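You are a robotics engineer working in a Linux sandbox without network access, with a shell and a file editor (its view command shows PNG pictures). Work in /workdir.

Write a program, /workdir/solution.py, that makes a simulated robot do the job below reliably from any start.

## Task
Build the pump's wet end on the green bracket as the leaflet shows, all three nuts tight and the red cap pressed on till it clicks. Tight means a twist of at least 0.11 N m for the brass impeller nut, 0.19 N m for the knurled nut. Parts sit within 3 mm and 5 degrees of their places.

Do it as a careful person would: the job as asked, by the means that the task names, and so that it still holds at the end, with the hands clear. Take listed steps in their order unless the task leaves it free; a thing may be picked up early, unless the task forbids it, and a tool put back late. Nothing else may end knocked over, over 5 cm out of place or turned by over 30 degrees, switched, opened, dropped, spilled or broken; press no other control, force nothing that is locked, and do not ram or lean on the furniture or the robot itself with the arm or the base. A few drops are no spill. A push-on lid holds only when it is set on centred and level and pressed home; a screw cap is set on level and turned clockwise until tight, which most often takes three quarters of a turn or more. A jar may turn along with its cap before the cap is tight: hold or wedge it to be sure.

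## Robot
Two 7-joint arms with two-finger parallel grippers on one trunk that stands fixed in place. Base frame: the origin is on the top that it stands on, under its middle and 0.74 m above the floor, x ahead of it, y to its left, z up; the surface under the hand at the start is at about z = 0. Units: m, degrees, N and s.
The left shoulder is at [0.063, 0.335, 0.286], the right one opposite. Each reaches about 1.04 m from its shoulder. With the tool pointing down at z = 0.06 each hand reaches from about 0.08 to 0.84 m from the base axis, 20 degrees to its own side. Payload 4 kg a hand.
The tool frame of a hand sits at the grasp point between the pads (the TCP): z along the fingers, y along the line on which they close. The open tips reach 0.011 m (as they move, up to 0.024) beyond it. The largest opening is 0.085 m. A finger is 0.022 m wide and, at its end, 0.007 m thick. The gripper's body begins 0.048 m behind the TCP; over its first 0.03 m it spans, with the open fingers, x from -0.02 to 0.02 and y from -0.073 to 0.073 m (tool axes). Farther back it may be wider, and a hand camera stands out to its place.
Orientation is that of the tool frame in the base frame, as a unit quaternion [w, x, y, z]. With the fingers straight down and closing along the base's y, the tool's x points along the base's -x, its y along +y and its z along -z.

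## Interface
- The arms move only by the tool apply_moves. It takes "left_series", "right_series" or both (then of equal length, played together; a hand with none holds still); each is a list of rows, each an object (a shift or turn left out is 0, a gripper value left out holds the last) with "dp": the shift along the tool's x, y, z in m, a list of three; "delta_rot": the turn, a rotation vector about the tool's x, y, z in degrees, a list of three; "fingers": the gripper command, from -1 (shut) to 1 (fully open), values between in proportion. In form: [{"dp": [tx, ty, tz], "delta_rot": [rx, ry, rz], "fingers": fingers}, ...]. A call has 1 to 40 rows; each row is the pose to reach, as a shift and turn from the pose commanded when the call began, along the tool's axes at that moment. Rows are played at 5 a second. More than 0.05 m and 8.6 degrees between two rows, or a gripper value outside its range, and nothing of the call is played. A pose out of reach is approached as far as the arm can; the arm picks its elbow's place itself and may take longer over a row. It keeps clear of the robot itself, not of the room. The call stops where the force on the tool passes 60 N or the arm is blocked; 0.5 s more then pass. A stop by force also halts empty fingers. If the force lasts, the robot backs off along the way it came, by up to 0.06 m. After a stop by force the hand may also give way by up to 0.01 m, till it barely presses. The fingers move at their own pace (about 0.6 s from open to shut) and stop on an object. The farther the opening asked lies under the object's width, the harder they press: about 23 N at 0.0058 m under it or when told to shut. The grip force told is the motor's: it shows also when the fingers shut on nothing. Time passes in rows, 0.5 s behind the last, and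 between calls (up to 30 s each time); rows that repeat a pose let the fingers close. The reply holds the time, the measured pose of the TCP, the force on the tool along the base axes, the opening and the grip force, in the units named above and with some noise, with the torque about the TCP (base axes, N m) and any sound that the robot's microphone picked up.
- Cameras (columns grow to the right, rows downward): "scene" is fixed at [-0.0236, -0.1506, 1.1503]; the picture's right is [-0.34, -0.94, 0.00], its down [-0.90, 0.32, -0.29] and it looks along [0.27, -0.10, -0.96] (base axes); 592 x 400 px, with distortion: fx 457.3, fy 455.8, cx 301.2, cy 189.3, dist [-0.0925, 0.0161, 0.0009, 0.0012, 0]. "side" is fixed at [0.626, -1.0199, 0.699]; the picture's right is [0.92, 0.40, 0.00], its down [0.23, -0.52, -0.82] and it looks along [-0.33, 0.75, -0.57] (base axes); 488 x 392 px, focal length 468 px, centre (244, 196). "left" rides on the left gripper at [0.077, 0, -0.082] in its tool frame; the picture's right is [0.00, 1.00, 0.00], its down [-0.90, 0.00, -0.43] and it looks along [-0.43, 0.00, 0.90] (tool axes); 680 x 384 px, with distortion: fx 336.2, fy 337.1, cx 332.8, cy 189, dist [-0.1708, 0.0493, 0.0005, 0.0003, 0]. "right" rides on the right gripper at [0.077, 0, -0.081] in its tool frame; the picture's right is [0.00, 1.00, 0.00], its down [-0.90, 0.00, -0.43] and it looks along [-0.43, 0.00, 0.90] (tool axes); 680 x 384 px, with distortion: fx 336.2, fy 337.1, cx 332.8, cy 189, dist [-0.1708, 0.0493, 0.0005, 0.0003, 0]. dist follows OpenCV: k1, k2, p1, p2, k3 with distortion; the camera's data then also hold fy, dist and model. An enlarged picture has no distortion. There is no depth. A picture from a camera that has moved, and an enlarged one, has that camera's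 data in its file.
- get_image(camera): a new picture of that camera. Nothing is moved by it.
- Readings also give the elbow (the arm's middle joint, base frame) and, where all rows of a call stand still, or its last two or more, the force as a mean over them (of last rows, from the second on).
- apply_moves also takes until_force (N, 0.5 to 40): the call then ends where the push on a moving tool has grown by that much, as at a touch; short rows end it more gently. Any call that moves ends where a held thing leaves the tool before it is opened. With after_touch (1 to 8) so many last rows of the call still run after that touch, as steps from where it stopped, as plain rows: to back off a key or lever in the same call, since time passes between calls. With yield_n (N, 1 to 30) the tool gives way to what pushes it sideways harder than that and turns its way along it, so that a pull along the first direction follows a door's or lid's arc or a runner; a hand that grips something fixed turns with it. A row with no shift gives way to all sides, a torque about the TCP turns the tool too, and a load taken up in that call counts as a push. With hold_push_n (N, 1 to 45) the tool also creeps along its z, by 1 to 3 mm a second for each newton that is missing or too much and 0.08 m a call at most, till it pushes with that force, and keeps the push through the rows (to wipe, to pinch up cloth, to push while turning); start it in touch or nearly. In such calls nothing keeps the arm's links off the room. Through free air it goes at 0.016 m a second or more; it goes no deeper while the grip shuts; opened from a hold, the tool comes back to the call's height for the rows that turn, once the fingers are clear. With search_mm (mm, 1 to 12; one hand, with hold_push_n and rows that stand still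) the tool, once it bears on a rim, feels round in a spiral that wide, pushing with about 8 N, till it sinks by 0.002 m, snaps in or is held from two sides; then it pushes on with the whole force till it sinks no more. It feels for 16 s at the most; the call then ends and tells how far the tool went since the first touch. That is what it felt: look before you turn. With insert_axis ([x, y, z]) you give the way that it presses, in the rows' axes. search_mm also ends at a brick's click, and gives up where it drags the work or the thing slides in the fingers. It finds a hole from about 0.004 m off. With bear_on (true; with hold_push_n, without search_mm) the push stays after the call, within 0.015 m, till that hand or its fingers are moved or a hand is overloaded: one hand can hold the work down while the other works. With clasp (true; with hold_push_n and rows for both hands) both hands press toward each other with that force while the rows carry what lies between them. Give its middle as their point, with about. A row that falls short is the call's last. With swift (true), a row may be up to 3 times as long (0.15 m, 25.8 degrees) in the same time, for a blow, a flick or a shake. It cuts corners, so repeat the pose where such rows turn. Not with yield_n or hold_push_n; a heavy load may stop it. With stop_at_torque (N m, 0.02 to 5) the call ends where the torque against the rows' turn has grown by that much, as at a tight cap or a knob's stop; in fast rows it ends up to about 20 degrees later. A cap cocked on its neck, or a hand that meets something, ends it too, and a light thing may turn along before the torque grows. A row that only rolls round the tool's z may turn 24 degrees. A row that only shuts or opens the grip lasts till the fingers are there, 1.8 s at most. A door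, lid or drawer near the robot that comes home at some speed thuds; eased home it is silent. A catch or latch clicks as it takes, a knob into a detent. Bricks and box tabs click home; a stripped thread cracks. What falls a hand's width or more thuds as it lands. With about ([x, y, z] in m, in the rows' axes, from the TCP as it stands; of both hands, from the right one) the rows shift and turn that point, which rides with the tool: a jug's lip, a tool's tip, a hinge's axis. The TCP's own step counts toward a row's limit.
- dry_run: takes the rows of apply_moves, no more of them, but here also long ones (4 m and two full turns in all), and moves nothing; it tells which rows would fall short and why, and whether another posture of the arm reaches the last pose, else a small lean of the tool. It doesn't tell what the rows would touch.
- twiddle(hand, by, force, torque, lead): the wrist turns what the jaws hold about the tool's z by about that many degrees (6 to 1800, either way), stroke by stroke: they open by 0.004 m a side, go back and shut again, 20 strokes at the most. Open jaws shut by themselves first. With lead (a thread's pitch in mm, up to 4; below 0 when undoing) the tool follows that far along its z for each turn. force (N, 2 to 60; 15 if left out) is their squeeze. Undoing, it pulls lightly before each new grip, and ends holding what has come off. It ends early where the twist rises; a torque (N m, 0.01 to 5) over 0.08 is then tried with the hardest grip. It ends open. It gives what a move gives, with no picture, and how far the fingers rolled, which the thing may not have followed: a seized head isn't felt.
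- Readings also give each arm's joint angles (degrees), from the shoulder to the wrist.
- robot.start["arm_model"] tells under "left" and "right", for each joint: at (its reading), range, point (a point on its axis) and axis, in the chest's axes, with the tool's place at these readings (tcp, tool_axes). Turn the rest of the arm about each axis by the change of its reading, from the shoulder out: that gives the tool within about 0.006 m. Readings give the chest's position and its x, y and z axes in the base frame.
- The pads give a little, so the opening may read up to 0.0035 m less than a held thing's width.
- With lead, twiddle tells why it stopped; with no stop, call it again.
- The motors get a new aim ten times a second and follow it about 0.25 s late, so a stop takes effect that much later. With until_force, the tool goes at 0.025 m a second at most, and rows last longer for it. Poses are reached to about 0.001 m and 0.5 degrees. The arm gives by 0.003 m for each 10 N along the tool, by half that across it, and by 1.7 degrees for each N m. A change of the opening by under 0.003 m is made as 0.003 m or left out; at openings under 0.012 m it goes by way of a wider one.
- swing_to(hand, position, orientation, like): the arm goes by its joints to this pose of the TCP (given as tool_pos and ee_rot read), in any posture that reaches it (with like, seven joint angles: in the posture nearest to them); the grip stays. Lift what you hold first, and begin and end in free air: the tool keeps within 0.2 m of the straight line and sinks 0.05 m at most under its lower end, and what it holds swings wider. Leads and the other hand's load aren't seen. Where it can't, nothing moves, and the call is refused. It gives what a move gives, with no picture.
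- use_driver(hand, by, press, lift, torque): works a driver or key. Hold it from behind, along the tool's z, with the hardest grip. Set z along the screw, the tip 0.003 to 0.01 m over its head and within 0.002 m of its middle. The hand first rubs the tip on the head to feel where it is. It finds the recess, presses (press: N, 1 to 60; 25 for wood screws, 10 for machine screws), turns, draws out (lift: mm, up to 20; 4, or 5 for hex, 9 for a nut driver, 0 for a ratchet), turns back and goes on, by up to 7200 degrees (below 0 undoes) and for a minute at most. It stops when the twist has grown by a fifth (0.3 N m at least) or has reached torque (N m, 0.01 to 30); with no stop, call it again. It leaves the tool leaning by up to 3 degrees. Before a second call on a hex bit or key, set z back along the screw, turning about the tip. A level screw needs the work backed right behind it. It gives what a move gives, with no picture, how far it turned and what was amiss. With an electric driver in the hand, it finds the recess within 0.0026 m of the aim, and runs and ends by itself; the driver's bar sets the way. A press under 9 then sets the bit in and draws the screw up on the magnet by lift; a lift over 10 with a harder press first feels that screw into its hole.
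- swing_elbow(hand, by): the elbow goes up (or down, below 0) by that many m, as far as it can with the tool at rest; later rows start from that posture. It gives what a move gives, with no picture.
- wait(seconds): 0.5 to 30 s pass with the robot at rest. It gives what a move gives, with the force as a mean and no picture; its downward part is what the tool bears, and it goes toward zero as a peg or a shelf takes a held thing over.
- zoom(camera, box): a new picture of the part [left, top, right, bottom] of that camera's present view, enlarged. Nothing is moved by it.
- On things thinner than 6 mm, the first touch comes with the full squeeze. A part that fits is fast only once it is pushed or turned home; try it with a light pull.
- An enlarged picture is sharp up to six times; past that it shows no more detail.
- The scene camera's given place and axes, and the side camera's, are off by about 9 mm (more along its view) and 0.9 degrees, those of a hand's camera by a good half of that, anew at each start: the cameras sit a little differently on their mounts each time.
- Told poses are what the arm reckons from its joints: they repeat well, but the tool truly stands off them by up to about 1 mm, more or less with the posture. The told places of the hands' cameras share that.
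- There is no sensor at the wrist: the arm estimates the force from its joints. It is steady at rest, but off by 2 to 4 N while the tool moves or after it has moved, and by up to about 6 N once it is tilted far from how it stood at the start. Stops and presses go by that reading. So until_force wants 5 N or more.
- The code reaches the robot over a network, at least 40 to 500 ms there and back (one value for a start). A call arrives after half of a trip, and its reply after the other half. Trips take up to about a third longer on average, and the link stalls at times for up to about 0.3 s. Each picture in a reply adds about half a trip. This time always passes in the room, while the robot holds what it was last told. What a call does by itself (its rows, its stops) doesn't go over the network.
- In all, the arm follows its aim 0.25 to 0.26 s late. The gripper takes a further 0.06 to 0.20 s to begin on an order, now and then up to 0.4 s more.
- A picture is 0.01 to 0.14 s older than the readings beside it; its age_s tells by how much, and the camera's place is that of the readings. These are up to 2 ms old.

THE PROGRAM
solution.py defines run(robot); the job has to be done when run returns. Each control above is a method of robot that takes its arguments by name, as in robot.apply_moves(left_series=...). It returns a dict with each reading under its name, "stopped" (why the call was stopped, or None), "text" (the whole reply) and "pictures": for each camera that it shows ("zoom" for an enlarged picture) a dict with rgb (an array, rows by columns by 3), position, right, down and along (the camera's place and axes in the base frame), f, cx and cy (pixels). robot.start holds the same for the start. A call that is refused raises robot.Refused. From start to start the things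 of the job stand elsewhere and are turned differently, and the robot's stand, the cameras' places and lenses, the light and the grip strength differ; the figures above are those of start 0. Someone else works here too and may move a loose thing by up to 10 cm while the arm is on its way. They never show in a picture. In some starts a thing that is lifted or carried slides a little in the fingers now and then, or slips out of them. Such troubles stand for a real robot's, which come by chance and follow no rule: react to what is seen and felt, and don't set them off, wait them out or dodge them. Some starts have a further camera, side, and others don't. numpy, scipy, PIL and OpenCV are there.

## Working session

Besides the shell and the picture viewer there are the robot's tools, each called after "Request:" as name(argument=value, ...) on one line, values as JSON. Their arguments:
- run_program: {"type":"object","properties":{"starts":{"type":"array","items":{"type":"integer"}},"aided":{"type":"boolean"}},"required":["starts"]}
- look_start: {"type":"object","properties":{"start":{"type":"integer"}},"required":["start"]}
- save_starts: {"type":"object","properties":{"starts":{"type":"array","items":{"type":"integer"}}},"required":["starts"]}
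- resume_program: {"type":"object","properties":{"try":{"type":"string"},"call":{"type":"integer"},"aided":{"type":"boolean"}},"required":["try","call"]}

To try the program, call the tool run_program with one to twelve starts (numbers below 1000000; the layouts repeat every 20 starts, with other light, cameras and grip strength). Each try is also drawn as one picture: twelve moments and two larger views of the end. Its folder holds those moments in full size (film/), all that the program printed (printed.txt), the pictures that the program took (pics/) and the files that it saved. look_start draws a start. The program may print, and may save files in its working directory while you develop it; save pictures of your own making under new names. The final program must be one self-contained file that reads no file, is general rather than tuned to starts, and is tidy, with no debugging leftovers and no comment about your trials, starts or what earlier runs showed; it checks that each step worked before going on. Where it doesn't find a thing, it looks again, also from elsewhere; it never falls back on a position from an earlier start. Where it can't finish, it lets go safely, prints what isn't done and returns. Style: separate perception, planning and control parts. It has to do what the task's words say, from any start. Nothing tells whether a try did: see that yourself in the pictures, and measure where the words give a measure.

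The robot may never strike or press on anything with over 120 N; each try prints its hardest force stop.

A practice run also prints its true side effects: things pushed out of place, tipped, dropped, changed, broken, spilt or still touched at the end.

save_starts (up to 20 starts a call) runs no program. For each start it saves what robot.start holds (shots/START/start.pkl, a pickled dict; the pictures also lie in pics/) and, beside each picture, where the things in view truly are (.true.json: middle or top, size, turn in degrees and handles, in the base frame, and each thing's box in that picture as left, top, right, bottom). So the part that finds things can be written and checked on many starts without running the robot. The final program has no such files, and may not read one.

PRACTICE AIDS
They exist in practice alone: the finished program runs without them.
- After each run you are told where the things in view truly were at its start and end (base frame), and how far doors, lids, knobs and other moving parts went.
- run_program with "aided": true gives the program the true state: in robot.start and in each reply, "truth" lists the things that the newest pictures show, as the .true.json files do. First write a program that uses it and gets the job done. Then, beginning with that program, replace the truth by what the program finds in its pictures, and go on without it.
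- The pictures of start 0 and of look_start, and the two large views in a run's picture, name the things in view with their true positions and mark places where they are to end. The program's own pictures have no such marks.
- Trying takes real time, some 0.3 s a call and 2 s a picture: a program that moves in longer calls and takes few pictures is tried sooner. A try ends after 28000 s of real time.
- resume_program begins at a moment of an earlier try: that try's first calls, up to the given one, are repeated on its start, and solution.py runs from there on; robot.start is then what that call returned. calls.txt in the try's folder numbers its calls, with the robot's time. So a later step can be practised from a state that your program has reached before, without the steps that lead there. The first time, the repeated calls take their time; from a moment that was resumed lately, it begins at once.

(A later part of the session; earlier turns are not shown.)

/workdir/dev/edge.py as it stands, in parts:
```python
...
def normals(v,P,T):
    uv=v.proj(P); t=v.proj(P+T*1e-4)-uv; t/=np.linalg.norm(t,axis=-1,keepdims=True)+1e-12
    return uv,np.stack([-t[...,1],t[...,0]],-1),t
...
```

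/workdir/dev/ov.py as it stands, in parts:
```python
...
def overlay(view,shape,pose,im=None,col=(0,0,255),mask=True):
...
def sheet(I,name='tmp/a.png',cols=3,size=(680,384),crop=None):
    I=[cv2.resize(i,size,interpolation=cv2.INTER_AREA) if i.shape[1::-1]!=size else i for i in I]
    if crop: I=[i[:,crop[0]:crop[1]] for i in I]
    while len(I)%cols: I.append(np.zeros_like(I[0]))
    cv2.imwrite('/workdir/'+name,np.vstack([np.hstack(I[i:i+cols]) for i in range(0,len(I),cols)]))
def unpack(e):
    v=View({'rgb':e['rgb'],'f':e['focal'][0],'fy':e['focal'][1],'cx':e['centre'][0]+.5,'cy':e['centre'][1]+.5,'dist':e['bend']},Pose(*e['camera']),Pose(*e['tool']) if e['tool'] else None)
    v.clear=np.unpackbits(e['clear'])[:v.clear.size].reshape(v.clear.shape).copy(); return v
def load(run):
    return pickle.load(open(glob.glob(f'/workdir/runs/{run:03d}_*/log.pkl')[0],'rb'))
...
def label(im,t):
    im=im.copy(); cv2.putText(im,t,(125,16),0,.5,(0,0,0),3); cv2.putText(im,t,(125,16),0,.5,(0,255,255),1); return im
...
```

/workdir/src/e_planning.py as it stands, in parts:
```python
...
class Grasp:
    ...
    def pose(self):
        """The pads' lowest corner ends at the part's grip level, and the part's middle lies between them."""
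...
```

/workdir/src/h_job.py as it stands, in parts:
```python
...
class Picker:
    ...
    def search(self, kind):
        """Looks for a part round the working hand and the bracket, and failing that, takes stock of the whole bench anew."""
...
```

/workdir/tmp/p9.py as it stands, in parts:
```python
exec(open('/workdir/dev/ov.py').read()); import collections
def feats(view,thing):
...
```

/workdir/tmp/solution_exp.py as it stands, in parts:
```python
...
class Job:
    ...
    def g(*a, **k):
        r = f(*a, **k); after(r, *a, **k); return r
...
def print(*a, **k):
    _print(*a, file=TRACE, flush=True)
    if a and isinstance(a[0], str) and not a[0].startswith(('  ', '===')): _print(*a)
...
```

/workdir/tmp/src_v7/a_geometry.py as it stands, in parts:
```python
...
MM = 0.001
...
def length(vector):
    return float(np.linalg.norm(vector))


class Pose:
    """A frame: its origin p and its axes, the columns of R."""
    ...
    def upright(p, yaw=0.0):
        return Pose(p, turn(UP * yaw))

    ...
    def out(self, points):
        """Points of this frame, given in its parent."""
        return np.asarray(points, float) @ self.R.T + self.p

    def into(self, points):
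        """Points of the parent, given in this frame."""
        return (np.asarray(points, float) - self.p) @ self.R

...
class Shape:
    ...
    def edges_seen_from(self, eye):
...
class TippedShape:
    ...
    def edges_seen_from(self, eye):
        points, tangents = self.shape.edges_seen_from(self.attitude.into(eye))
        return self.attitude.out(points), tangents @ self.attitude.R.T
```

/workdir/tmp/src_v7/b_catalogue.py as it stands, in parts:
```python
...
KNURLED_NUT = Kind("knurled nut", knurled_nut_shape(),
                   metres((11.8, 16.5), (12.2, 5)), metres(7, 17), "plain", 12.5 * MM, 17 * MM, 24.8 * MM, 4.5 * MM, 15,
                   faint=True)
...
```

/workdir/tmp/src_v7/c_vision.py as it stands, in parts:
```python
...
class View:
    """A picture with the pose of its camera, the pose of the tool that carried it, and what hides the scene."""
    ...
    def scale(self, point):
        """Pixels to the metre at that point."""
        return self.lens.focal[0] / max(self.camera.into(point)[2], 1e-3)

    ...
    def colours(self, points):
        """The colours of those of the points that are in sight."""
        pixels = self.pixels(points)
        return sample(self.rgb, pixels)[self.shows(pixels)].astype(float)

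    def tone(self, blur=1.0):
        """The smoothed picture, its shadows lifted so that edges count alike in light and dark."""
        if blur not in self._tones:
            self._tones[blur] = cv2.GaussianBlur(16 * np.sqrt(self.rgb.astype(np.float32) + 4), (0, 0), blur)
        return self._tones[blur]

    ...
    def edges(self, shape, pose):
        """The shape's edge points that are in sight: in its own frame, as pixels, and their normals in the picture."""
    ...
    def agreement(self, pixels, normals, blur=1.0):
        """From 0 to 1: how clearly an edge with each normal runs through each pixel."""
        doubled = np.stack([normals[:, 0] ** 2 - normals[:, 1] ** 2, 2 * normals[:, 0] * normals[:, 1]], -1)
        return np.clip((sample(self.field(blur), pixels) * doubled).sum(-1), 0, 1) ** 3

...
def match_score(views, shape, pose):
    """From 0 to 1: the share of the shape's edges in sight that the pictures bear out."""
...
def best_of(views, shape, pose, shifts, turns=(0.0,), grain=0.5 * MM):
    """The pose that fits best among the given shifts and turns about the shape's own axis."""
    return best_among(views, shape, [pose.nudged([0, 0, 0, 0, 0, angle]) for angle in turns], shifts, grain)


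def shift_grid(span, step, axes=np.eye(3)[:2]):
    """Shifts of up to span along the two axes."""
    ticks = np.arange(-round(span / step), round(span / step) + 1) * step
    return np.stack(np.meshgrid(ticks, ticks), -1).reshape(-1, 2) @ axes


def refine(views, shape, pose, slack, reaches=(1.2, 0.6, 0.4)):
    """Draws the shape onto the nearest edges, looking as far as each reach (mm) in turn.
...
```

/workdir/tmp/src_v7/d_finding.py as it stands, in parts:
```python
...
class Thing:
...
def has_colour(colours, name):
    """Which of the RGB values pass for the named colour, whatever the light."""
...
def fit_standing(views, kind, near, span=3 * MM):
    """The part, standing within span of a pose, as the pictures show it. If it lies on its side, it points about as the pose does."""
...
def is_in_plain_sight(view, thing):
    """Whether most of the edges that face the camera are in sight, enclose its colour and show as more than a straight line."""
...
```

```bash
cd /workdir && grep -an "=== step\|Trouble\|scan [14] .*missing {'\|take " runs/042_start110/trace.txt | tail -70 | cut -c1-160
```

```text
123:=== step 2 seal chamber call 136 real 144
126:  take right lean=20 yaw=-105 cost=10 suits=True
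151:=== step 3 impeller call 163 real 174
154:  take right lean=0 yaw=163 cost=15 suits=True
177:=== step 4 diffuser ring call 188 real 204
180:  take right lean=0 yaw=-180 cost=12 suits=True
205:=== step 5 impeller call 215 real 235
208:  take right lean=0 yaw=-71 cost=17 suits=True
227:=== step 6 diffuser ring call 236 real 261
230:  take right lean=0 yaw=90 cost=28 suits=True
250:=== step 7 impeller call 258 real 284
253:  take right lean=0 yaw=-67 cost=27 suits=True
277:=== step 8 brass nut call 284 real 313
280:  take right lean=12 yaw=-177 cost=74 suits=False
297:  take right lean=0 yaw=107 cost=15 suits=True
346:=== step 9 inlet cover call 353 real 480
349:  take right lean=30 yaw=-145 cost=91 suits=False
368:  take right lean=0 yaw=-158 cost=5 suits=True
400:=== step 10 knurled nut call 407 real 535
403:  take right lean=0 yaw=-145 cost=9 suits=True
443:=== step 11 knurled nut call 449 real 654
452:Trouble with the knurled nut: it is no longer as it was.
464:Trouble with the knurled nut: it is no longer as it was.
485:  scan 4 3.4 s; missing {'knurled nut': 1}
489:  scan 4 3.5 s; missing {'knurled nut': 1}
495:  scan 4 6.4 s; missing {'knurled nut': 1}
499:  scan 1 3.0 s; missing {'knurled nut': 1}
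504:  scan 1 3.8 s; missing {'knurled nut': 1}
509:  scan 1 3.7 s; missing {'knurled nut': 1}
514:  scan 1 4.0 s; missing {'knurled nut': 1}
520:  scan 4 3.5 s; missing {'knurled nut': 1, 'red cap': 1}
525:  scan 4 4.9 s; missing {'knurled nut': 1, 'red cap': 1}
530:  scan 4 5.0 s; missing {'knurled nut': 1, 'red cap': 1}
537:  scan 4 7.8 s; missing {'knurled nut': 1}
550:  scan 4 12.3 s; missing {'knurled nut': 1}
554:  scan 4 3.8 s; missing {'knurled nut': 1}
557:  scan 4 2.5 s; missing {'knurled nut': 1}
562:  scan 4 4.9 s; missing {'knurled nut': 1}
565:  scan 4 2.7 s; missing {'knurled nut': 1}
573:  scan 4 3.6 s; missing {'knurled nut': 1}
579:  scan 4 2.5 s; missing {'knurled nut': 1}
582:  scan 4 2.4 s; missing {'knurled nut': 1}
585:  scan 4 2.5 s; missing {'knurled nut': 1}
589:  scan 4 3.3 s; missing {'knurled nut': 1}
598:Trouble with the knurled nut: it is no longer as it was.
605:  scan 4 3.5 s; missing {'knurled nut': 1}
609:  scan 4 3.4 s; missing {'knurled nut': 1}
615:  scan 4 5.9 s; missing {'knurled nut': 1}
619:  scan 1 3.0 s; missing {'knurled nut': 1}
624:  scan 1 3.6 s; missing {'knurled nut': 1}
629:  scan 1 3.8 s; missing {'knurled nut': 1}
634:  scan 1 4.0 s; missing {'knurled nut': 1}
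640:  scan 4 3.3 s; missing {'knurled nut': 1, 'red cap': 1}
645:  scan 4 4.4 s; missing {'knurled nut': 1, 'red cap': 1}
650:  scan 4 4.6 s; missing {'knurled nut': 1, 'red cap': 1}
657:  scan 4 6.4 s; missing {'knurled nut': 1}
670:  scan 4 10.6 s; missing {'knurled nut': 1}
673:  scan 4 2.0 s; missing {'knurled nut': 1}
676:  scan 4 2.3 s; missing {'knurled nut': 1}
681:  scan 4 5.1 s; missing {'knurled nut': 1}
683:  scan 4 1.1 s; missing {'knurled nut': 1}
691:  scan 4 3.7 s; missing {'knurled nut': 1}
697:  scan 4 2.8 s; missing {'knurled nut': 1}
700:  scan 4 2.5 s; missing {'knurled nut': 1}
703:  scan 4 2.6 s; missing {'knurled nut': 1}
714:  scan 4 13.0 s; missing {'knurled nut': 1}
722:  take left lean=0 yaw=178 cost=102 suits=True
726:  scan 1 3.6 s; missing {'knurled nut': 1}
807:=== step 12 red cap call 960 real 1319
814:  take right lean=0 yaw=-165 cost=5 suits=True
```

View /workdir/runs/042_start110/film.png

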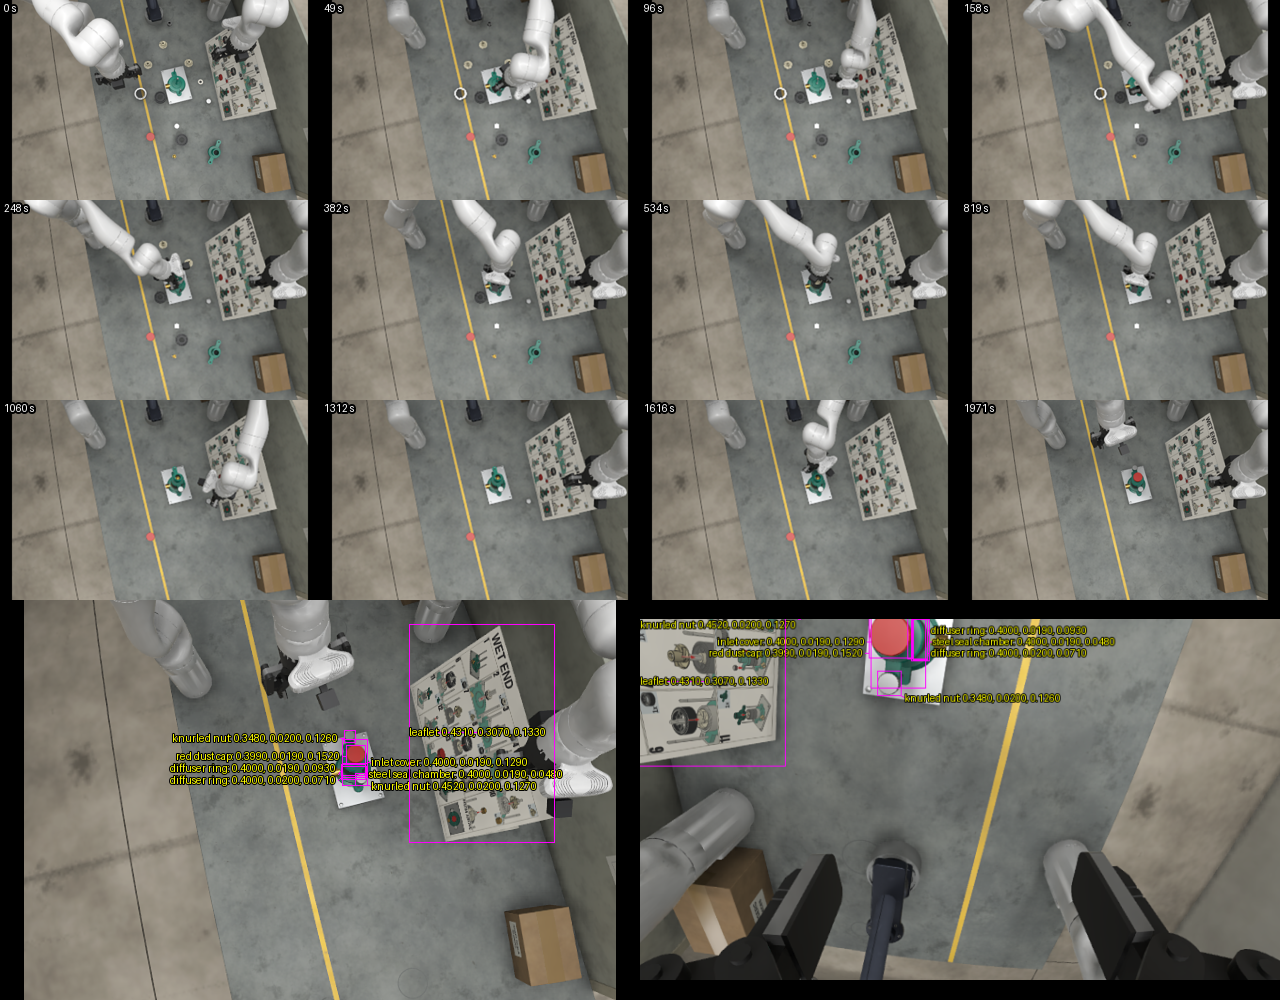

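```bash
cd /workdir && sed -n '443,735p' runs/042_start110/trace.txt | grep -a "recognise\|Trouble\|take\|close" | grep -a -v "true-est \[-\?[0-9]\{2,3\}\.\|, -\?[0-9]\{2,3\}\.[0-9], " | cut -c1-200 | head -40; grep -an "knurl" runs/042_start110/trace.txt | head -8 | cut -c1-200
```

```text
  recognise [('knurl', 0.63)] [525.0, 154.0] -> None  | true-est [-2.7, -0.2, 0.5] tilt 0
Trouble with the knurled nut: it is no longer as it was.
  recognise [('knurl', 0.43)] [523.0, 154.0] -> None  | true-est [-0.9, -0.2, 0.8] tilt 0
Trouble with the knurled nut: it is no longer as it was.
  recognise [('knurl', 0.65), ('knurl', 0.42)] [523.0, 155.0] -> None  | true-est [-1.3, -1.1, 0.5] tilt 0
  recognise [('knurl', 0.3)] [522.0, 153.0] -> None  | true-est [-0.4, 0.5, 0.5] tilt 0
  recognise [('knurl', 0.32)] [524.0, 152.0] -> None  | true-est [-2.2, 1.7, 0.5] tilt 0
  recognise [('knurl', 0.33)] [523.0, 154.0] -> None  | true-est [-0.6, 0.0, 0.6] tilt 0
Trouble with the knurled nut: it is no longer as it was.
  recognise [('knurl', 0.32), ('knurl', 0.16)] [522.0, 154.0] -> None  | true-est [-0.2, 0.3, 0.5] tilt 0
  recognise [('knurl', 0.33)] [524.0, 152.0] -> None  | true-est [-2.1, 1.6, 0.5] tilt 0
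  take left lean=0 yaw=178 cost=102 suits=True
  recognise [('knurl', 0.5), ('knurl', 0.32)] [523.0, 153.0] -> None  | true-est [-0.6, 0.9, 0.5] tilt 0
41:  recognise [('knurl', 0.49), ('diffu', 0.47)] [605.0, -34.0] -> knurled nut [604.1, -33.3, -0.3] yaw=5.2 tilt=0.0 s=0.52  | true-est [-1.1, 2.3, 0.8] tilt 0
42:  recognise [('diffu', 0.45), ('knurl', 0.43)] [524.0, 153.0] -> knurled nut [524.7, 152.2, -0.2] yaw=7.6 tilt=0.0 s=0.36  | true-est [-2.7, 1.8, 0.7] tilt 0
43:  scan 4 14.2 s; missing {'knurled nut': 1}
46:  recognise [('knurl', 0.79), ('knurl', 0.65)] [525.0, 157.0] -> knurled nut [524.7, 154.2, 0.0] yaw=7.8 tilt=0.0 s=0.63  | true-est [-2.7, -0.2, 0.5] tilt 0
350:  recognise [('knurl', 0.3)] [808.0, 79.0] -> None  | true-est [-204.9, -109.9, 0.5] tilt 0
400:=== step 10 knurled nut call 407 real 535
402:  recognise [('knurl', 0.52)] [604.0, -33.0] -> knurled nut [603.3, -31.6, -0.3] yaw=5.1 tilt=0.0 s=0.67  | true-est [-0.3, 0.6, 0.8] tilt 0
407:  close knurled nut [603.1, -31.3, -0.4] yaw=5.0 tilt=0.0 s=0.67  | true-est [-0.1, 0.3, 0.9] tilt 0
```

```bash
cd /workdir && sed -n '443,485p' runs/042_start110/trace.txt | cut -c1-200; sed -n '714,730p' runs/042_start110/trace.txt | cut -c1-200
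```

```text
=== step 11 knurled nut call 449 real 654
  #450 t=1011.8 apply r n=8  p=[325.4, -61.3, 419.2] yaw=-163.1 F=[-1.8, -1.0, -2.3] w=36.0 q=[44, 8, -1, 77, 0, 94, -28] 
  #451 t=1019.5 swing r n=0  p=[-42.6, -611.7, 499.6] yaw=70.0 F=[-2.3, -0.1, -1.2] w=36.0 q=[-78, -1, 32, 72, 0, 109, 0] 
  #452 t=1021.9 swing l n=0  p=[369.5, 46.9, 420.1] yaw=137.8 F=[2.0, 0.2, -0.4] w=35.2 q=[41, 15, -2, 68, 1, 97, -1] 
  #454 t=1023.8 apply l n=4  p=[434.9, 79.6, 285.6] yaw=121.6 F=[0.3, -0.2, -1.0] w=35.2 q=[32, 21, -3, 85, 1, 75, 24] 
  #455 t=1025.4 apply l n=4  p=[496.4, 127.0, 150.0] yaw=105.7 F=[0.3, 0.8, 1.0] w=35.2 q=[22, 33, -4, 92, 3, 55, 47] 
  #456 t=1027.0 apply l n=4  p=[524.8, 154.4, 83.5] yaw=97.9 F=[0.9, -0.5, 0.2] w=35.2 q=[17, 40, -6, 94, 5, 47, 57] 
  #457 t=1028.2 apply l n=2  p=[524.8, 154.2, 83.8] yaw=97.9 F=[0.9, -0.2, 0.2] w=35.2 q=[17, 40, -6, 94, 5, 47, 57] 
  recognise [('knurl', 0.63)] [525.0, 154.0] -> None  | true-est [-2.7, -0.2, 0.5] tilt 0
Trouble with the knurled nut: it is no longer as it was.
  #459 t=1030.2 apply l n=4  p=[524.6, 154.1, 153.5] yaw=97.9 F=[1.1, -0.4, -1.3] w=35.2 q=[16, 34, -7, 89, 4, 57, 58] 
  #460 t=1031.4 apply l n=2  p=[524.6, 154.4, 200.0] yaw=97.9 F=[1.0, 0.3, -0.9] w=35.2 q=[16, 31, -7, 85, 4, 64, 58] 
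  #462 t=1033.4 apply l n=4  p=[571.7, 57.1, 280.0] yaw=111.5 F=[0.9, 0.5, -0.6] w=85.2 q=[26, 40, -4, 54, 3, 86, 39] 
  #463 t=1035.2 apply l n=5  p=[579.5, 30.3, 299.7] yaw=114.7 F=[1.0, 0.9, -0.8] w=85.2 q=[29, 43, -3, 45, 2, 92, 34] 
  recognise [('knurl', 0.5), ('knurl', 0.5)] [524.0, 153.0] -> knurled nut [522.9, 154.2, -0.3] yaw=7.3 tilt=0.0 s=0.43  | true-est [-0.9, -0.2, 0.8] tilt 0
  recognise [('knurl', 0.27)] [487.0, -31.0] -> None  | true-est [-35.1, 51.2, 109.5] tilt 0
  scan 4 3.3 s; missing {}
  #471 t=1042.3 apply l n=5  p=[551.6, 101.9, 180.1] yaw=80.3 F=[0.5, -0.7, -0.3] w=36.7 q=[19, 38, -10, 77, 7, 66, 70] 
  #472 t=1044.0 apply l n=4  p=[523.6, 154.6, 82.6] yaw=52.1 F=[0.6, -0.2, -0.3] w=36.4 q=[10, 41, -16, 94, 15, 47, 95] 
  #473 t=1045.5 apply l n=4  p=[523.0, 154.0, 83.1] yaw=52.3 F=[0.8, -0.5, -0.1] w=36.4 q=[10, 41, -16, 94, 15, 47, 95] 
  recognise [('knurl', 0.43)] [523.0, 154.0] -> None  | true-est [-0.9, -0.2, 0.8] tilt 0
Trouble with the knurled nut: it is no longer as it was.
  #475 t=1048.4 apply l n=4  p=[523.1, 154.6, 153.9] yaw=52.3 F=[0.7, -0.7, -0.6] w=36.4 q=[9, 35, -19, 90, 13, 57, 96] 
  #476 t=1049.4 apply l n=1  p=[523.3, 154.8, 176.7] yaw=52.2 F=[0.5, 0.0, -0.9] w=36.4 q=[9, 34, -19, 88, 12, 61, 97] 
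  #477 t=1050.5 swing l n=0 {'by': 0.3} p=[523.2, 153.7, 176.4] yaw=52.2 F=[0.6, -0.6, -0.8] w=36.4 q=[9, 34, -19, 87, 12, 61, 97] {'left hand out of reach, approached as far as the arm can': 'row 1'}
  #478 t=1051.5 swing l n=0 {'by': 0.3} p=[523.2, 153.7, 176.5] yaw=52.2 F=[0.4, -0.4, -0.8] w=36.4 q=[9, 34, -19, 87, 12, 61, 97] {'left hand out of reach, approached as far as the arm can': 'row 1'}
  #479 t=1052.7 swing l n=0 {'by': 0.3} p=[523.2, 153.7, 176.5] yaw=52.2 F=[0.7, -0.5, -0.6] w=36.4 q=[9, 34, -19, 87, 12, 61, 97] {'left hand out of reach, approached as far as the arm can': 'row 1'}
  #480 t=1053.8 swing l n=0 {'by': 0.3} p=[523.3, 153.7, 176.5] yaw=52.2 F=[0.3, -0.2, -0.8] w=36.4 q=[9, 34, -19, 87, 12, 61, 97] {'left hand out of reach, approached as far as the arm can': 'row 1'}
  #481 t=1054.8 swing l n=0 {'by': 0.3} p=[523.2, 153.7, 176.5] yaw=52.2 F=[0.6, -0.4, -0.7] w=36.4 q=[9, 34, -19, 87, 12, 61, 97] {'left hand out of reach, approached as far as the arm can': 'row 1'}
  #482 t=1055.9 swing l n=0 {'by': 0.3} p=[523.2, 153.7, 176.5] yaw=52.2 F=[0.5, -0.3, -0.7] w=36.4 q=[9, 34, -19, 87, 12, 61, 97] {'left hand out of reach, approached as far as the arm can': 'row 1'}
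  #483 t=1057.0 swing l n=0 {'by': 0.3} p=[523.3, 153.7, 176.5] yaw=52.2 F=[0.6, -0.5, -0.7] w=36.4 q=[9, 34, -19, 87, 12, 61, 97] {'left hand out of reach, approached as far as the arm can': 'row 1'}
  #484 t=1058.1 swing l n=0 {'by': 0.3} p=[523.2, 153.7, 176.5] yaw=52.2 F=[0.6, -0.2, -0.9] w=36.4 q=[9, 34, -19, 87, 12, 61, 97] {'left hand out of reach, approached as far as the arm can': 'row 1'}
  #485 t=1059.2 swing l n=0 {'by': 0.3} p=[523.2, 153.7, 176.5] yaw=52.2 F=[0.5, -0.4, -0.6] w=36.4 q=[9, 34, -19, 87, 12, 61, 97] {'left hand out of reach, approached as far as the arm can': 'row 1'}
  #486 t=1060.3 swing l n=0 {'by': 0.3} p=[523.3, 153.7, 176.5] yaw=52.2 F=[0.4, -0.2, -0.6] w=36.4 q=[9, 34, -19, 87, 12, 61, 97] {'left hand out of reach, approached as far as the arm can': 'row 1'}
  #487 t=1061.4 swing l n=0 {'by': 0.3} p=[523.2, 153.7, 176.5] yaw=52.2 F=[0.4, -0.4, -0.7] w=36.4 q=[9, 34, -19, 87, 12, 61, 97] {'left hand out of reach, approached as far as the arm can': 'row 1'}
  #488 t=1062.5 swing l n=0 {'by': 0.3} p=[523.2, 153.7, 176.5] yaw=52.2 F=[0.5, -0.3, -0.7] w=36.4 q=[9, 34, -19, 87, 12, 61, 97] {'left hand out of reach, approached as far as the arm can': 'row 1'}
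  #489 t=1063.6 swing l n=0 {'by': 0.3} p=[523.3, 153.7, 176.5] yaw=52.2 F=[0.4, -0.2, -0.8] w=36.4 q=[9, 34, -19, 87, 12, 61, 97] {'left hand out of reach, approached as far as the arm can': 'row 1'}
  #491 t=1065.7 apply l n=4  p=[552.1, 102.1, 231.8] yaw=80.4 F=[0.3, 0.3, -1.0] w=84.8 q=[18, 36, -12, 71, 7, 74, 70] 
  #492 t=1067.3 apply l n=4  p=[574.7, 45.3, 285.6] yaw=108.2 F=[0.3, 1.3, -1.3] w=84.8 q=[26, 41, -6, 51, 4, 89, 41] 
  #493 t=1069.1 apply l n=5  p=[579.9, 31.3, 300.0] yaw=115.0 F=[1.5, 0.5, 0.4] w=84.8 q=[28, 43, -4, 44, 3, 93, 34] 
  recognise [('knurl', 0.5), ('knurl', 0.5)] [524.0, 153.0] -> knurled nut [523.0, 154.0, -0.3] yaw=7.5 tilt=0.0 s=0.42  | true-est [-1.0, 0.0, 0.8] tilt 0
  recognise [('knurl', 0.25)] [487.0, -31.0] -> None  | true-est [-34.6, 51.1, 109.5] tilt 0
  scan 4 3.4 s; missing {'knurled nut': 1}
  scan 4 13.0 s; missing {'knurled nut': 1}
  #869 t=1570.1 apply r n=17  p=[325.2, -57.6, 420.2] yaw=-169.4 F=[-0.7, 0.6, -1.3] w=85.2 q=[52, 9, 7, 76, -1, 95, -34] 
  #870 t=1579.1 swing r n=0  p=[-42.4, -612.0, 499.7] yaw=69.6 F=[-0.7, -2.6, -1.9] w=85.2 q=[-89, 0, 21, 71, 0, 109, 0] 
  #871 t=1581.5 swing l n=0  p=[370.4, 46.4, 420.2] yaw=137.5 F=[1.9, -0.3, -0.2] w=85.2 q=[41, 15, -2, 68, 1, 97, 0] 
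  #873 t=1583.5 apply l n=4  p=[434.2, 79.6, 285.5] yaw=153.8 F=[0.7, 0.5, 0.4] w=36.7 q=[35, 20, 2, 85, -1, 74, -6] 
  #874 t=1585.3 apply l n=4  p=[494.9, 126.7, 150.6] yaw=169.8 F=[1.7, 0.2, -1.4] w=36.4 q=[29, 32, 6, 93, -4, 55, -11] 
  #875 t=1587.2 apply l n=6  p=[523.7, 154.1, 83.5] yaw=178.1 F=[-0.7, 0.2, 1.2] w=36.4 q=[26, 40, 9, 94, -8, 47, -12] 
  recognise [('knurl', 0.32)] [524.0, 154.0] -> knurled nut [521.8, 153.0, -0.3] yaw=23.0 tilt=0.0 s=0.49  | true-est [0.2, 1.0, 0.8] tilt 0
  take left lean=0 yaw=178 cost=102 suits=True
  recognise [('knurl', 0.5), ('knurl', 0.32)] [523.0, 153.0] -> None  | true-est [-0.6, 0.9, 0.5] tilt 0
  recognise [('knurl', 0.25)] [491.0, 78.0] -> None  | true-est [31.4, 75.7, -9.5] tilt 0
  recognise [('knurl', 0.16)] [471.0, 38.0] -> None  | true-est [-18.9, -17.7, 109.5] tilt 0
  scan 1 3.6 s; missing {'knurled nut': 1}
  #881 t=1594.5 apply l n=5 {'until_force': 8} p=[521.9, 153.3, 46.7] yaw=178.1 F=[0.2, -0.6, 1.4] w=36.4 q=[26, 43, 8, 96, -8, 42, -12] 
  #882 t=1595.8 apply l n=3  p=[521.9, 153.2, 46.5] yaw=178.1 F=[0.2, -0.6, 1.5] w=36.4 q=[26, 43, 8, 96, -8, 42, -12] 
  close knurled nut [521.8, 153.1, -0.4] yaw=23.0 tilt=0.0 s=0.49  | true-est [0.2, 0.9, 0.9] tilt 0
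  #884 t=1598.1 apply l n=3 {'until_force': 8} p=[521.2, 152.8, 27.6] yaw=178.1 F=[0.2, -0.1, 0.6] w=36.4 q=[26, 45, 8, 96, -9, 39, -12] 
```

```bash
cd /workdir && cat > tmp/k1.py <<'E'
exec(open('/workdir/dev/ov.py').read())
L=pickle.load(open('/workdir/runs/042_start110/log.pkl','rb')); I=[]
for e in L:
    if e['tag']=='rec' and length(e['guesses'][0][1][0][:2]-[.523,.154])<.008:
        v=unpack(e); g=Pose(*e['guesses'][0][1])
        f=fit_standing([v],KNURLED_NUT,Pose.upright(g.p,g.yaw),8*MM)
        facing,_=f.kind.shape.edges_seen_from(f.pose.into(v.camera.p)); points,pixels,normals=v.edges(f.kind.shape,f.pose)
        inside=v.colours(f.pose.out(0.85*points+0.15*points.mean(0)))
        a,b=np.linalg.eigvalsh(normals.T*v.agreement(pixels,normals)@normals)
        print(e.get('kind'),round(f.score,2),(f.pose.p/MM).round(1),'sight',round(len(points)/len(facing),2),'col',has_colour(inside,'plain').mean().round(2) if len(inside) else None,'line',round(a/b,3),np.median(inside,0))
        I.append(label(overlay(v,None,None),f"{e.get('kind')} {f.score:.2f}"))
sheet(I[:12],cols=4,size=(340,192))
E
python tmp/k1.py
```

```text
knurled nut 0.3 [524.7 152.2  -0.2] sight 1.0 col 1.0 line 0.467 [108. 109. 103.]
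knurled nut 0.63 [524.7 154.2   0. ] sight 1.0 col 1.0 line 0.835 [207.  210.  206.5]
None 0.12 [521.3 152.9  -0.1] sight 1.0 col 1.0 line 0.636 [56.  58.  54.5]
knurled nut 0.36 [523.  154.2  -0.3] sight 1.0 col 1.0 line 0.737 [111. 113. 109.]
None 0.26 [521.8 154.   -0.4] sight 1.0 col 1.0 line 0.655 [70.5 71.  65.5]
knurled nut 0.33 [523.  154.   -0.3] sight 1.0 col 1.0 line 0.763 [104. 107. 103.]
None 0.56 [522.7 155.1  -0.1] sight 1.0 col 1.0 line 0.803 [130. 132. 129.]
knurled nut 0.53 [523.4 153.   -0.3] sight 1.0 col 1.0 line 0.586 [134. 136. 132.]
None 0.33 [523.  152.6  -0. ] sight 0.2 col 1.0 line 0.213 [63.  67.  63.5]
None 0.24 [523.3 152.4  -0.1] sight 1.0 col 1.0 line 0.34 [106. 108. 100.]
knurled nut 0.32 [523.6 153.3  -0.3] sight 1.0 col 1.0 line 0.687 [121. 123. 119.]
knurled nut 0.48 [524.1 153.9  -0.5] sight 1.0 col 1.0 line 0.599 [111. 113. 109.]
knurled nut 0.55 [522.9 155.3  -0.1] sight 1.0 col 1.0 line 0.83 [140. 143. 140.]
knurled nut 0.68 [522.  152.8  -0.4] sight 1.0 col 1.0 line 0.719 [164. 165. 164.]
knurled nut 0.51 [523.  154.1  -0.4] sight 1.0 col 1.0 line 0.795 [121. 124. 120.]
knurled nut 0.51 [522.6 153.9  -0.1] sight 0.78 col 1.0 line 0.68 [100. 101.  99.]
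None 0.17 [521.1 153.3  -0.2] sight 1.0 col 1.0 line 0.617 [57. 59. 55.]
knurled nut 0.41 [522.8 154.1  -0.3] sight 1.0 col 1.0 line 0.748 [100. 102.  99.]
knurled nut 0.56 [522.9 154.9  -0. ] sight 1.0 col 1.0 line 0.795 [130. 132. 130.]
knurled nut 0.53 [523.5 153.2  -0.4] sight 1.0 col 1.0 line 0.587 [134. 136. 132.]
None 0.46 [522.9 152.6  -0. ] sight 0.28 col 1.0 line 0.408 [85.  87.5 83.5]
None 0.27 [523.1 152.8  -0.1] sight 1.0 col 1.0 line 0.365 [94. 95. 89.]
knurled nut 0.51 [523.7 153.   -0.5] sight 1.0 col 1.0 line 0.539 [135.  137.  132.5]
knurled nut 0.48 [524.1 153.6  -0.5] sight 1.0 col 1.0 line 0.576 [116. 118. 114.]
knurled nut 0.56 [522.8 155.2   0.1] sight 1.0 col 1.0 line 0.859 [143. 145. 142.]
knurled nut 0.68 [521.5 153.1  -0.4] sight 1.0 col 1.0 line 0.707 [160. 161. 160.]
knurled nut 0.51 [523.3 154.5  -0.4] sight 1.0 col 1.0 line 0.76 [118. 121. 118.]
knurled nut 0.49 [521.8 153.   -0.3] sight 1.0 col 1.0 line 0.735 [83. 85. 81.]
None 0.51 [521.9 153.   -0.2] sight 1.0 col 1.0 line 0.757 [88. 89. 86.]
```

View /workdir/tmp/a.png

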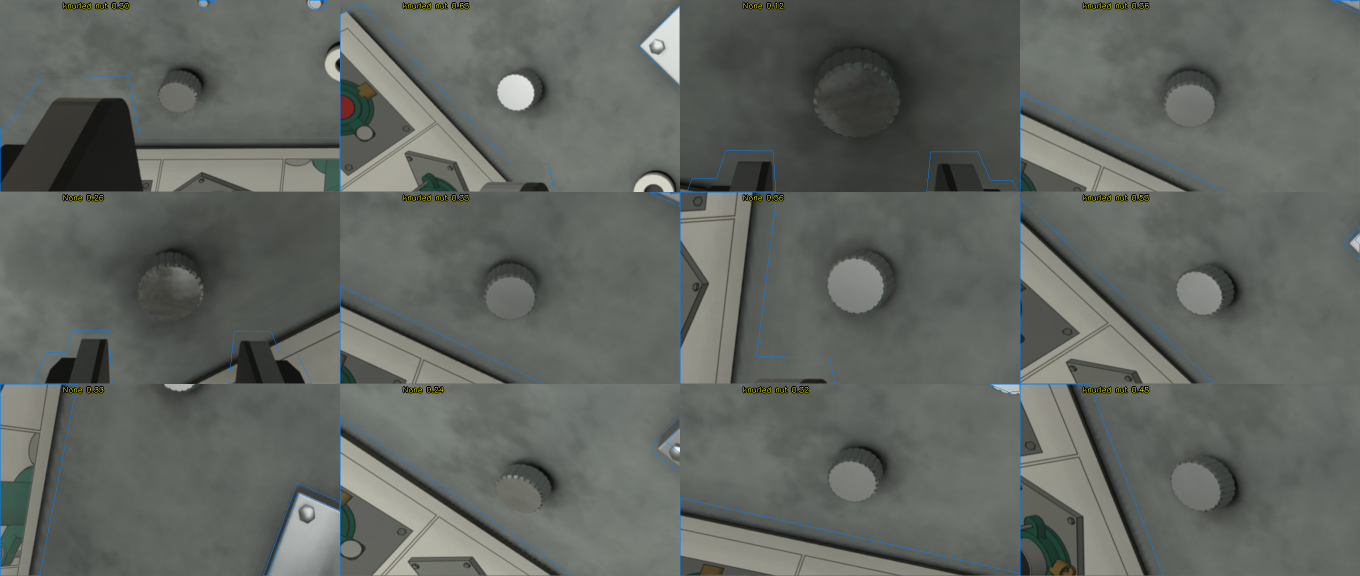

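```bash
cd /workdir && du -sh runs && ls -la runs/*/log.pkl | awk '{print $5/1e6, $9}' | tail -30 && df -h /workdir | tail -1 && cat > tmp/k2.py <<'E'
exec(open('/workdir/dev/ov.py').read())
import re
out=[]
for d in sorted(glob.glob('/workdir/runs/03[4-7]_*')+glob.glob('/workdir/runs/042_*')):
    try: L=[e for e in pickle.load(open(d+'/log.pkl','rb')) if e['tag']=='rec']
    except Exception as ex: continue
    T=[l for l in open(d+'/trace.txt',errors='ignore') if l.startswith('  recognise')]
    if len(T)!=len(L): print('mismatch',d); continue
    for e,l in zip(L,T):
        if e['guesses'][0][0]!='knurled nut' or e.get('kind') not in (None,'knurled nut'): continue
        m=re.search(r'true-est (\[.*?\]) tilt (\d+)',l)
        off=np.linalg.norm(eval(m.group(1))[:2]) if m else 99
        e['real']=bool(off<9 and int(m.group(2))<5 and abs(eval(m.group(1))[2])<4); e['false']=off>25; e['run']=d[-14:]
        if e['real'] or e['false']: out.append(e)
pickle.dump(out,open('/workdir/tmp/knurl.pkl','wb')); print(len(out),sum(e['real'] for e in out))
E
python tmp/k2.py
```

```text
24G	runs
95.1772 runs/036_start72/log.pkl
114.822 runs/036_start73/log.pkl
96.8138 runs/036_start74/log.pkl
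89.0136 runs/036_start75/log.pkl
100.474 runs/036_start76/log.pkl
105.391 runs/036_start78/log.pkl
129.121 runs/036_start79/log.pkl
102.114 runs/036_start80/log.pkl
105.821 runs/037_start82/log.pkl
134.042 runs/037_start83/log.pkl
108.275 runs/037_start85/log.pkl
93.1068 runs/037_start86/log.pkl
64.855 runs/038_start82/log.pkl
71.7799 runs/038_start83/log.pkl
77.1252 runs/038_start85/log.pkl
63.597 runs/038_start86/log.pkl
1013.58 runs/039_start90/log.pkl
1556.54 runs/039_start99/log.pkl
504.228 runs/040_start90/log.pkl
160.228 runs/040_start99/log.pkl
630.798 runs/041_start81/log.pkl
1078.36 runs/041_start84/log.pkl
786.836 runs/041_start87/log.pkl
710.646 runs/041_start88/log.pkl
121.374 runs/042_start101/log.pkl
116.461 runs/042_start105/log.pkl
102.109 runs/042_start108/log.pkl
315.022 runs/042_start110/log.pkl
116.852 runs/042_start113/log.pkl
93.9269 runs/042_start119/log.pkl
/dev/vda        252G   25G   57G  31% /
245 139
```

```bash
cd /workdir && rm -f runs/039_*/log.pkl runs/040_*/log.pkl && cat > tmp/k3.py <<'E'
exec(open('/workdir/dev/ov.py').read())
D=pickle.load(open('/workdir/tmp/knurl.pkl','rb'))
ef=edge_field
def trial(name,field):
    View.field=field; S=[]
    for e in D:
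        v=unpack(e); g=Pose(*e['guesses'][0][1])
        f=fit_standing([v],KNURLED_NUT,Pose.upright(g.p,g.yaw),8*MM)
        S.append(f.score if is_in_plain_sight(v,f) else np.nan)
    S=np.array(S); real=np.array([e['real'] for e in D])
    r=np.sort(S[real&~np.isnan(S)]); f=np.sort(S[~real&~np.isnan(S)])[::-1]
    print(name,'real low',r[:10].round(2),'median',np.median(r).round(2),len(r),'| false high',f[:10].round(2),len(f),flush=True)
    return S
def mk(floor):
    def field(self,blur=1.0):
        if blur not in self._fields: self._fields[blur]=ef(self.tone(blur),floor(self,blur)/blur)
        return self._fields[blur]
    return field
trial('3.5',mk(lambda s,b:3.5))
trial('2.5',mk(lambda s,b:2.5))
trial('1.7',mk(lambda s,b:1.7))
def rel(lo,k):
    def fl(s,b):
        if not hasattr(s,'_n'):
            t=s.tone(1.0); g=np.hypot(*(np.linalg.norm(cv2.Sobel(t,cv2.CV_32F,*o,ksize=3,scale=1/8),axis=-1) for o in ((1,0),(0,1))))
            s._n=np.median(g[s.clear>0]) if s.clear.any() else 1
        return np.clip(k*s._n,lo,3.5)
    return fl
trial('rel 3',mk(rel(1.2,3)))
trial('rel 5',mk(rel(1.2,5)))
E
python tmp/k3.py
```

```text
3.5 real low [0.12 0.15 0.15 0.17 0.21 0.21 0.22 0.23 0.24 0.26] median 0.56 135 | false high [0.31 0.29 0.29 0.27 0.27 0.26 0.25 0.25 0.25 0.24] 79
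2.5 real low [0.18 0.19 0.2  0.24 0.27 0.28 0.29 0.3  0.31 0.32] median 0.62 135 | false high [0.36 0.35 0.34 0.34 0.34 0.33 0.32 0.31 0.3  0.29] 78
1.7 real low [0.25 0.25 0.26 0.31 0.32 0.34 0.34 0.34 0.38 0.38] median 0.67 135 | false high [0.41 0.41 0.4  0.39 0.39 0.39 0.39 0.38 0.37 0.36] 77
rel 3 real low [0.22 0.23 0.28 0.28 0.33 0.33 0.34 0.35 0.35 0.36] median 0.66 135 | false high [0.46 0.44 0.43 0.43 0.42 0.42 0.42 0.42 0.38 0.37] 81
rel 5 real low [0.15 0.18 0.19 0.24 0.25 0.28 0.29 0.29 0.29 0.29] median 0.61 135 | false high [0.35 0.34 0.34 0.33 0.32 0.31 0.3  0.3  0.29 0.29] 76
```

```bash
cd /workdir && cat > tmp/k4.py <<'E'
exec(open('/workdir/dev/ov.py').read())
D=pickle.load(open('/workdir/tmp/knurl.pkl','rb'))
for e in D:
    if e['real'] and not e.get('kind'):
        v=unpack(e); g=Pose(*e['guesses'][0][1])
        F=[fit_standing([v],KNURLED_NUT,g,s*MM) for s in (4,8,12)]
        print(e['run'],round(e['guesses'][0][2],2),'scale',round(v.scale(g.p)*MM,1),[(round(f.score,2),((f.pose.p-g.p)[:2]/MM).round(1).tolist(),is_in_plain_sight(v,f)) for f in F], round(match_score([v],KNURLED_NUT.shape,F[1].pose),2))
print()
for e in D:
    if e['false'] and e['guesses'][0][2]>.42 and len(e['guesses'])==1:
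        v=unpack(e); g=Pose(*e['guesses'][0][1]); f=fit_standing([v],KNURLED_NUT,g,8*MM)
        print('false',e['run'],round(e['guesses'][0][2],2),'scale',round(v.scale(g.p)*MM,1),round(f.score,2),((f.pose.p-g.p)[:2]/MM).round(1).tolist())
E
python tmp/k4.py
```

```text
ns/037_start83 0.67 scale 5.0 [(0.23, [-0.6, -1.2], True), (0.23, [-0.6, -1.2], True), (0.1, [-0.5, -2.5], True)] 0.23
ns/037_start83 0.56 scale 4.2 [(0.47, [0.4, 0.0], True), (0.47, [0.4, 0.0], True), (0.21, [0.4, 0.3], True)] 0.47
ns/037_start83 0.6 scale 4.1 [(0.52, [0.7, -0.3], True), (0.36, [0.8, -0.3], False), (0.36, [0.8, -0.3], False)] 0.36
s/042_start105 0.6 scale 3.7 [(0.51, [-0.5, -0.9], False), (0.51, [-0.5, -0.9], False), (0.51, [-0.5, -0.9], False)] 0.51
s/042_start110 0.63 scale 6.3 [(0.32, [-3.0, -1.0], True), (0.12, [-3.4, -1.3], True), (0.08, [-3.2, -0.7], True)] 0.12
s/042_start110 0.43 scale 4.9 [(0.26, [-1.1, -0.2], True), (0.26, [-1.1, -0.2], True), (0.11, [-2.0, -0.7], True)] 0.26
s/042_start110 0.65 scale 4.7 [(0.55, [-0.7, 0.0], True), (0.56, [-0.7, 0.0], True), (0.26, [-0.9, 0.2], True)] 0.56
s/042_start110 0.3 scale 4.0 [(0.29, [1.2, -0.3], False), (0.33, [0.6, -0.9], False), (0.35, [0.6, -0.9], False)] 0.33
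s/042_start110 0.32 scale 3.6 [(0.28, [-0.9, 0.0], True), (0.24, [-0.9, 0.1], True), (0.22, [-0.8, 0.2], True)] 0.24
s/042_start110 0.33 scale 6.3 [(0.35, [-1.0, -0.4], True), (0.17, [-1.4, -0.6], True), (0.17, [-1.4, -0.6], True)] 0.17
s/042_start110 0.32 scale 4.0 [(0.46, [0.6, -1.2], False), (0.46, [0.6, -1.2], False), (0.41, [1.2, -1.6], False)] 0.46
s/042_start110 0.33 scale 3.6 [(0.23, [-1.0, 0.4], True), (0.27, [-1.0, 0.4], True), (0.27, [-1.0, 0.4], True)] 0.27
s/042_start110 0.5 scale 4.8 [(0.51, [-0.7, -0.1], True), (0.51, [-0.7, -0.1], True), (0.28, [-0.4, 0.1], True)] 0.51

false ns/035_start60 0.57 scale 4.8 0.25 [-0.8, 1.0]
false ns/036_start78 0.43 scale 3.5 0.24 [-2.3, 0.2]
false ns/036_start79 0.5 scale 7.4 0.19 [0.5, 1.5]
false s/042_start113 0.48 scale 5.5 0.23 [-1.6, 2.3]
false s/042_start119 0.56 scale 6.1 0.24 [0.5, 1.0]
```

```bash
cd /workdir && cat > tmp/k5.py <<'E'
exec(open('/workdir/dev/ov.py').read())
import time
D=pickle.load(open('/workdir/tmp/knurl.pkl','rb'))
def trial(name,fit,span):
    S=[]; t0=time.time()
    for e in D:
        v=unpack(e); g=Pose(*e['guesses'][0][1])
        f=fit([v],KNURLED_NUT,Pose.upright(g.p,g.yaw),span*MM)
        S.append(f.score if is_in_plain_sight(v,f) else np.nan)
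    S=np.array(S); real=np.array([e['real'] for e in D])
    r=np.sort(S[real&~np.isnan(S)]); f=np.sort(S[~real&~np.isnan(S)])[::-1]
    print(name,span,'real low',r[:12].round(2),'median',np.median(r).round(2),len(r),'| false high',f[:8].round(2),len(f),round(time.time()-t0),flush=True)
def mk(fine_mm,reach,dturn):
    def fit(views, kind, near, span):
        grain, pose = max(0.4 * MM, span / 12, 0.7 / views[0].scale(near.p)), near
        pose = best_of(views, kind.shape, pose, shift_grid(span, grain), grain=grain)
        turns = np.arange(0, kind.period, min(4.0, kind.period / 6))
        pose = best_of(views, kind.shape, pose, shift_grid(3 * grain, grain), turns, grain)
        fine=max(fine_mm*MM,0.7/views[0].scale(near.p))
        pose = best_of(views, kind.shape, pose, shift_grid(reach*grain, fine), np.arange(-7.5,7.5,dturn), fine)
        pose = refine(views, kind.shape, pose, [2, 2, 0.7, 0, 0, 4 if kind.period else 0])
        return Thing(kind, pose, match_score(views, kind.shape, pose))
    return fit
for span in (8,12):
    trial('old',fit_standing,span)
    trial('fine .4 2 2.5',mk(.4,2,2.5),span)
    trial('fine .3 2 2.5',mk(.3,2,2.5),span)
    trial('fine .3 3 1.9',mk(.3,3,1.875),span)
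E
python tmp/k5.py
```

```text
old 8 real low [0.12 0.15 0.15 0.17 0.21 0.21 0.22 0.23 0.24 0.26 0.26 0.27] median 0.56 135 | false high [0.31 0.29 0.29 0.27 0.27 0.26 0.25 0.25] 79 10
fine .4 2 2.5 8 real low [0.15 0.21 0.21 0.22 0.23 0.26 0.26 0.27 0.28 0.32 0.34 0.35] median 0.58 136 | false high [0.34 0.31 0.29 0.29 0.29 0.28 0.27 0.27] 80 12
fine .3 2 2.5 8 real low [0.15 0.21 0.22 0.22 0.23 0.26 0.26 0.27 0.28 0.32 0.35 0.35] median 0.57 136 | false high [0.34 0.31 0.29 0.29 0.28 0.28 0.27 0.26] 79 12
fine .3 3 1.9 8 real low [0.15 0.21 0.22 0.23 0.23 0.25 0.26 0.26 0.27 0.32 0.35 0.37] median 0.58 136 | false high [0.31 0.29 0.28 0.28 0.28 0.26 0.26 0.26] 77 17
old 12 real low [0.08 0.1  0.11 0.16 0.17 0.17 0.19 0.19 0.2  0.21 0.21 0.21] median 0.39 135 | false high [0.33 0.3  0.29 0.28 0.27 0.27 0.27 0.26] 81 13
fine .4 2 2.5 12 real low [0.18 0.19 0.21 0.21 0.23 0.26 0.26 0.27 0.28 0.32 0.34 0.35] median 0.58 136 | false high [0.33 0.31 0.29 0.28 0.28 0.27 0.27 0.26] 78 16
fine .3 2 2.5 12 real low [0.2  0.2  0.21 0.21 0.23 0.26 0.26 0.27 0.28 0.32 0.35 0.35] median 0.57 136 | false high [0.31 0.3  0.29 0.28 0.28 0.28 0.27 0.26] 79 17
fine .3 3 1.9 12 real low [0.2  0.2  0.21 0.22 0.23 0.26 0.27 0.28 0.28 0.32 0.35 0.35] median 0.59 136 | false high [0.31 0.3  0.29 0.28 0.28 0.27 0.26 0.26] 76 22
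```

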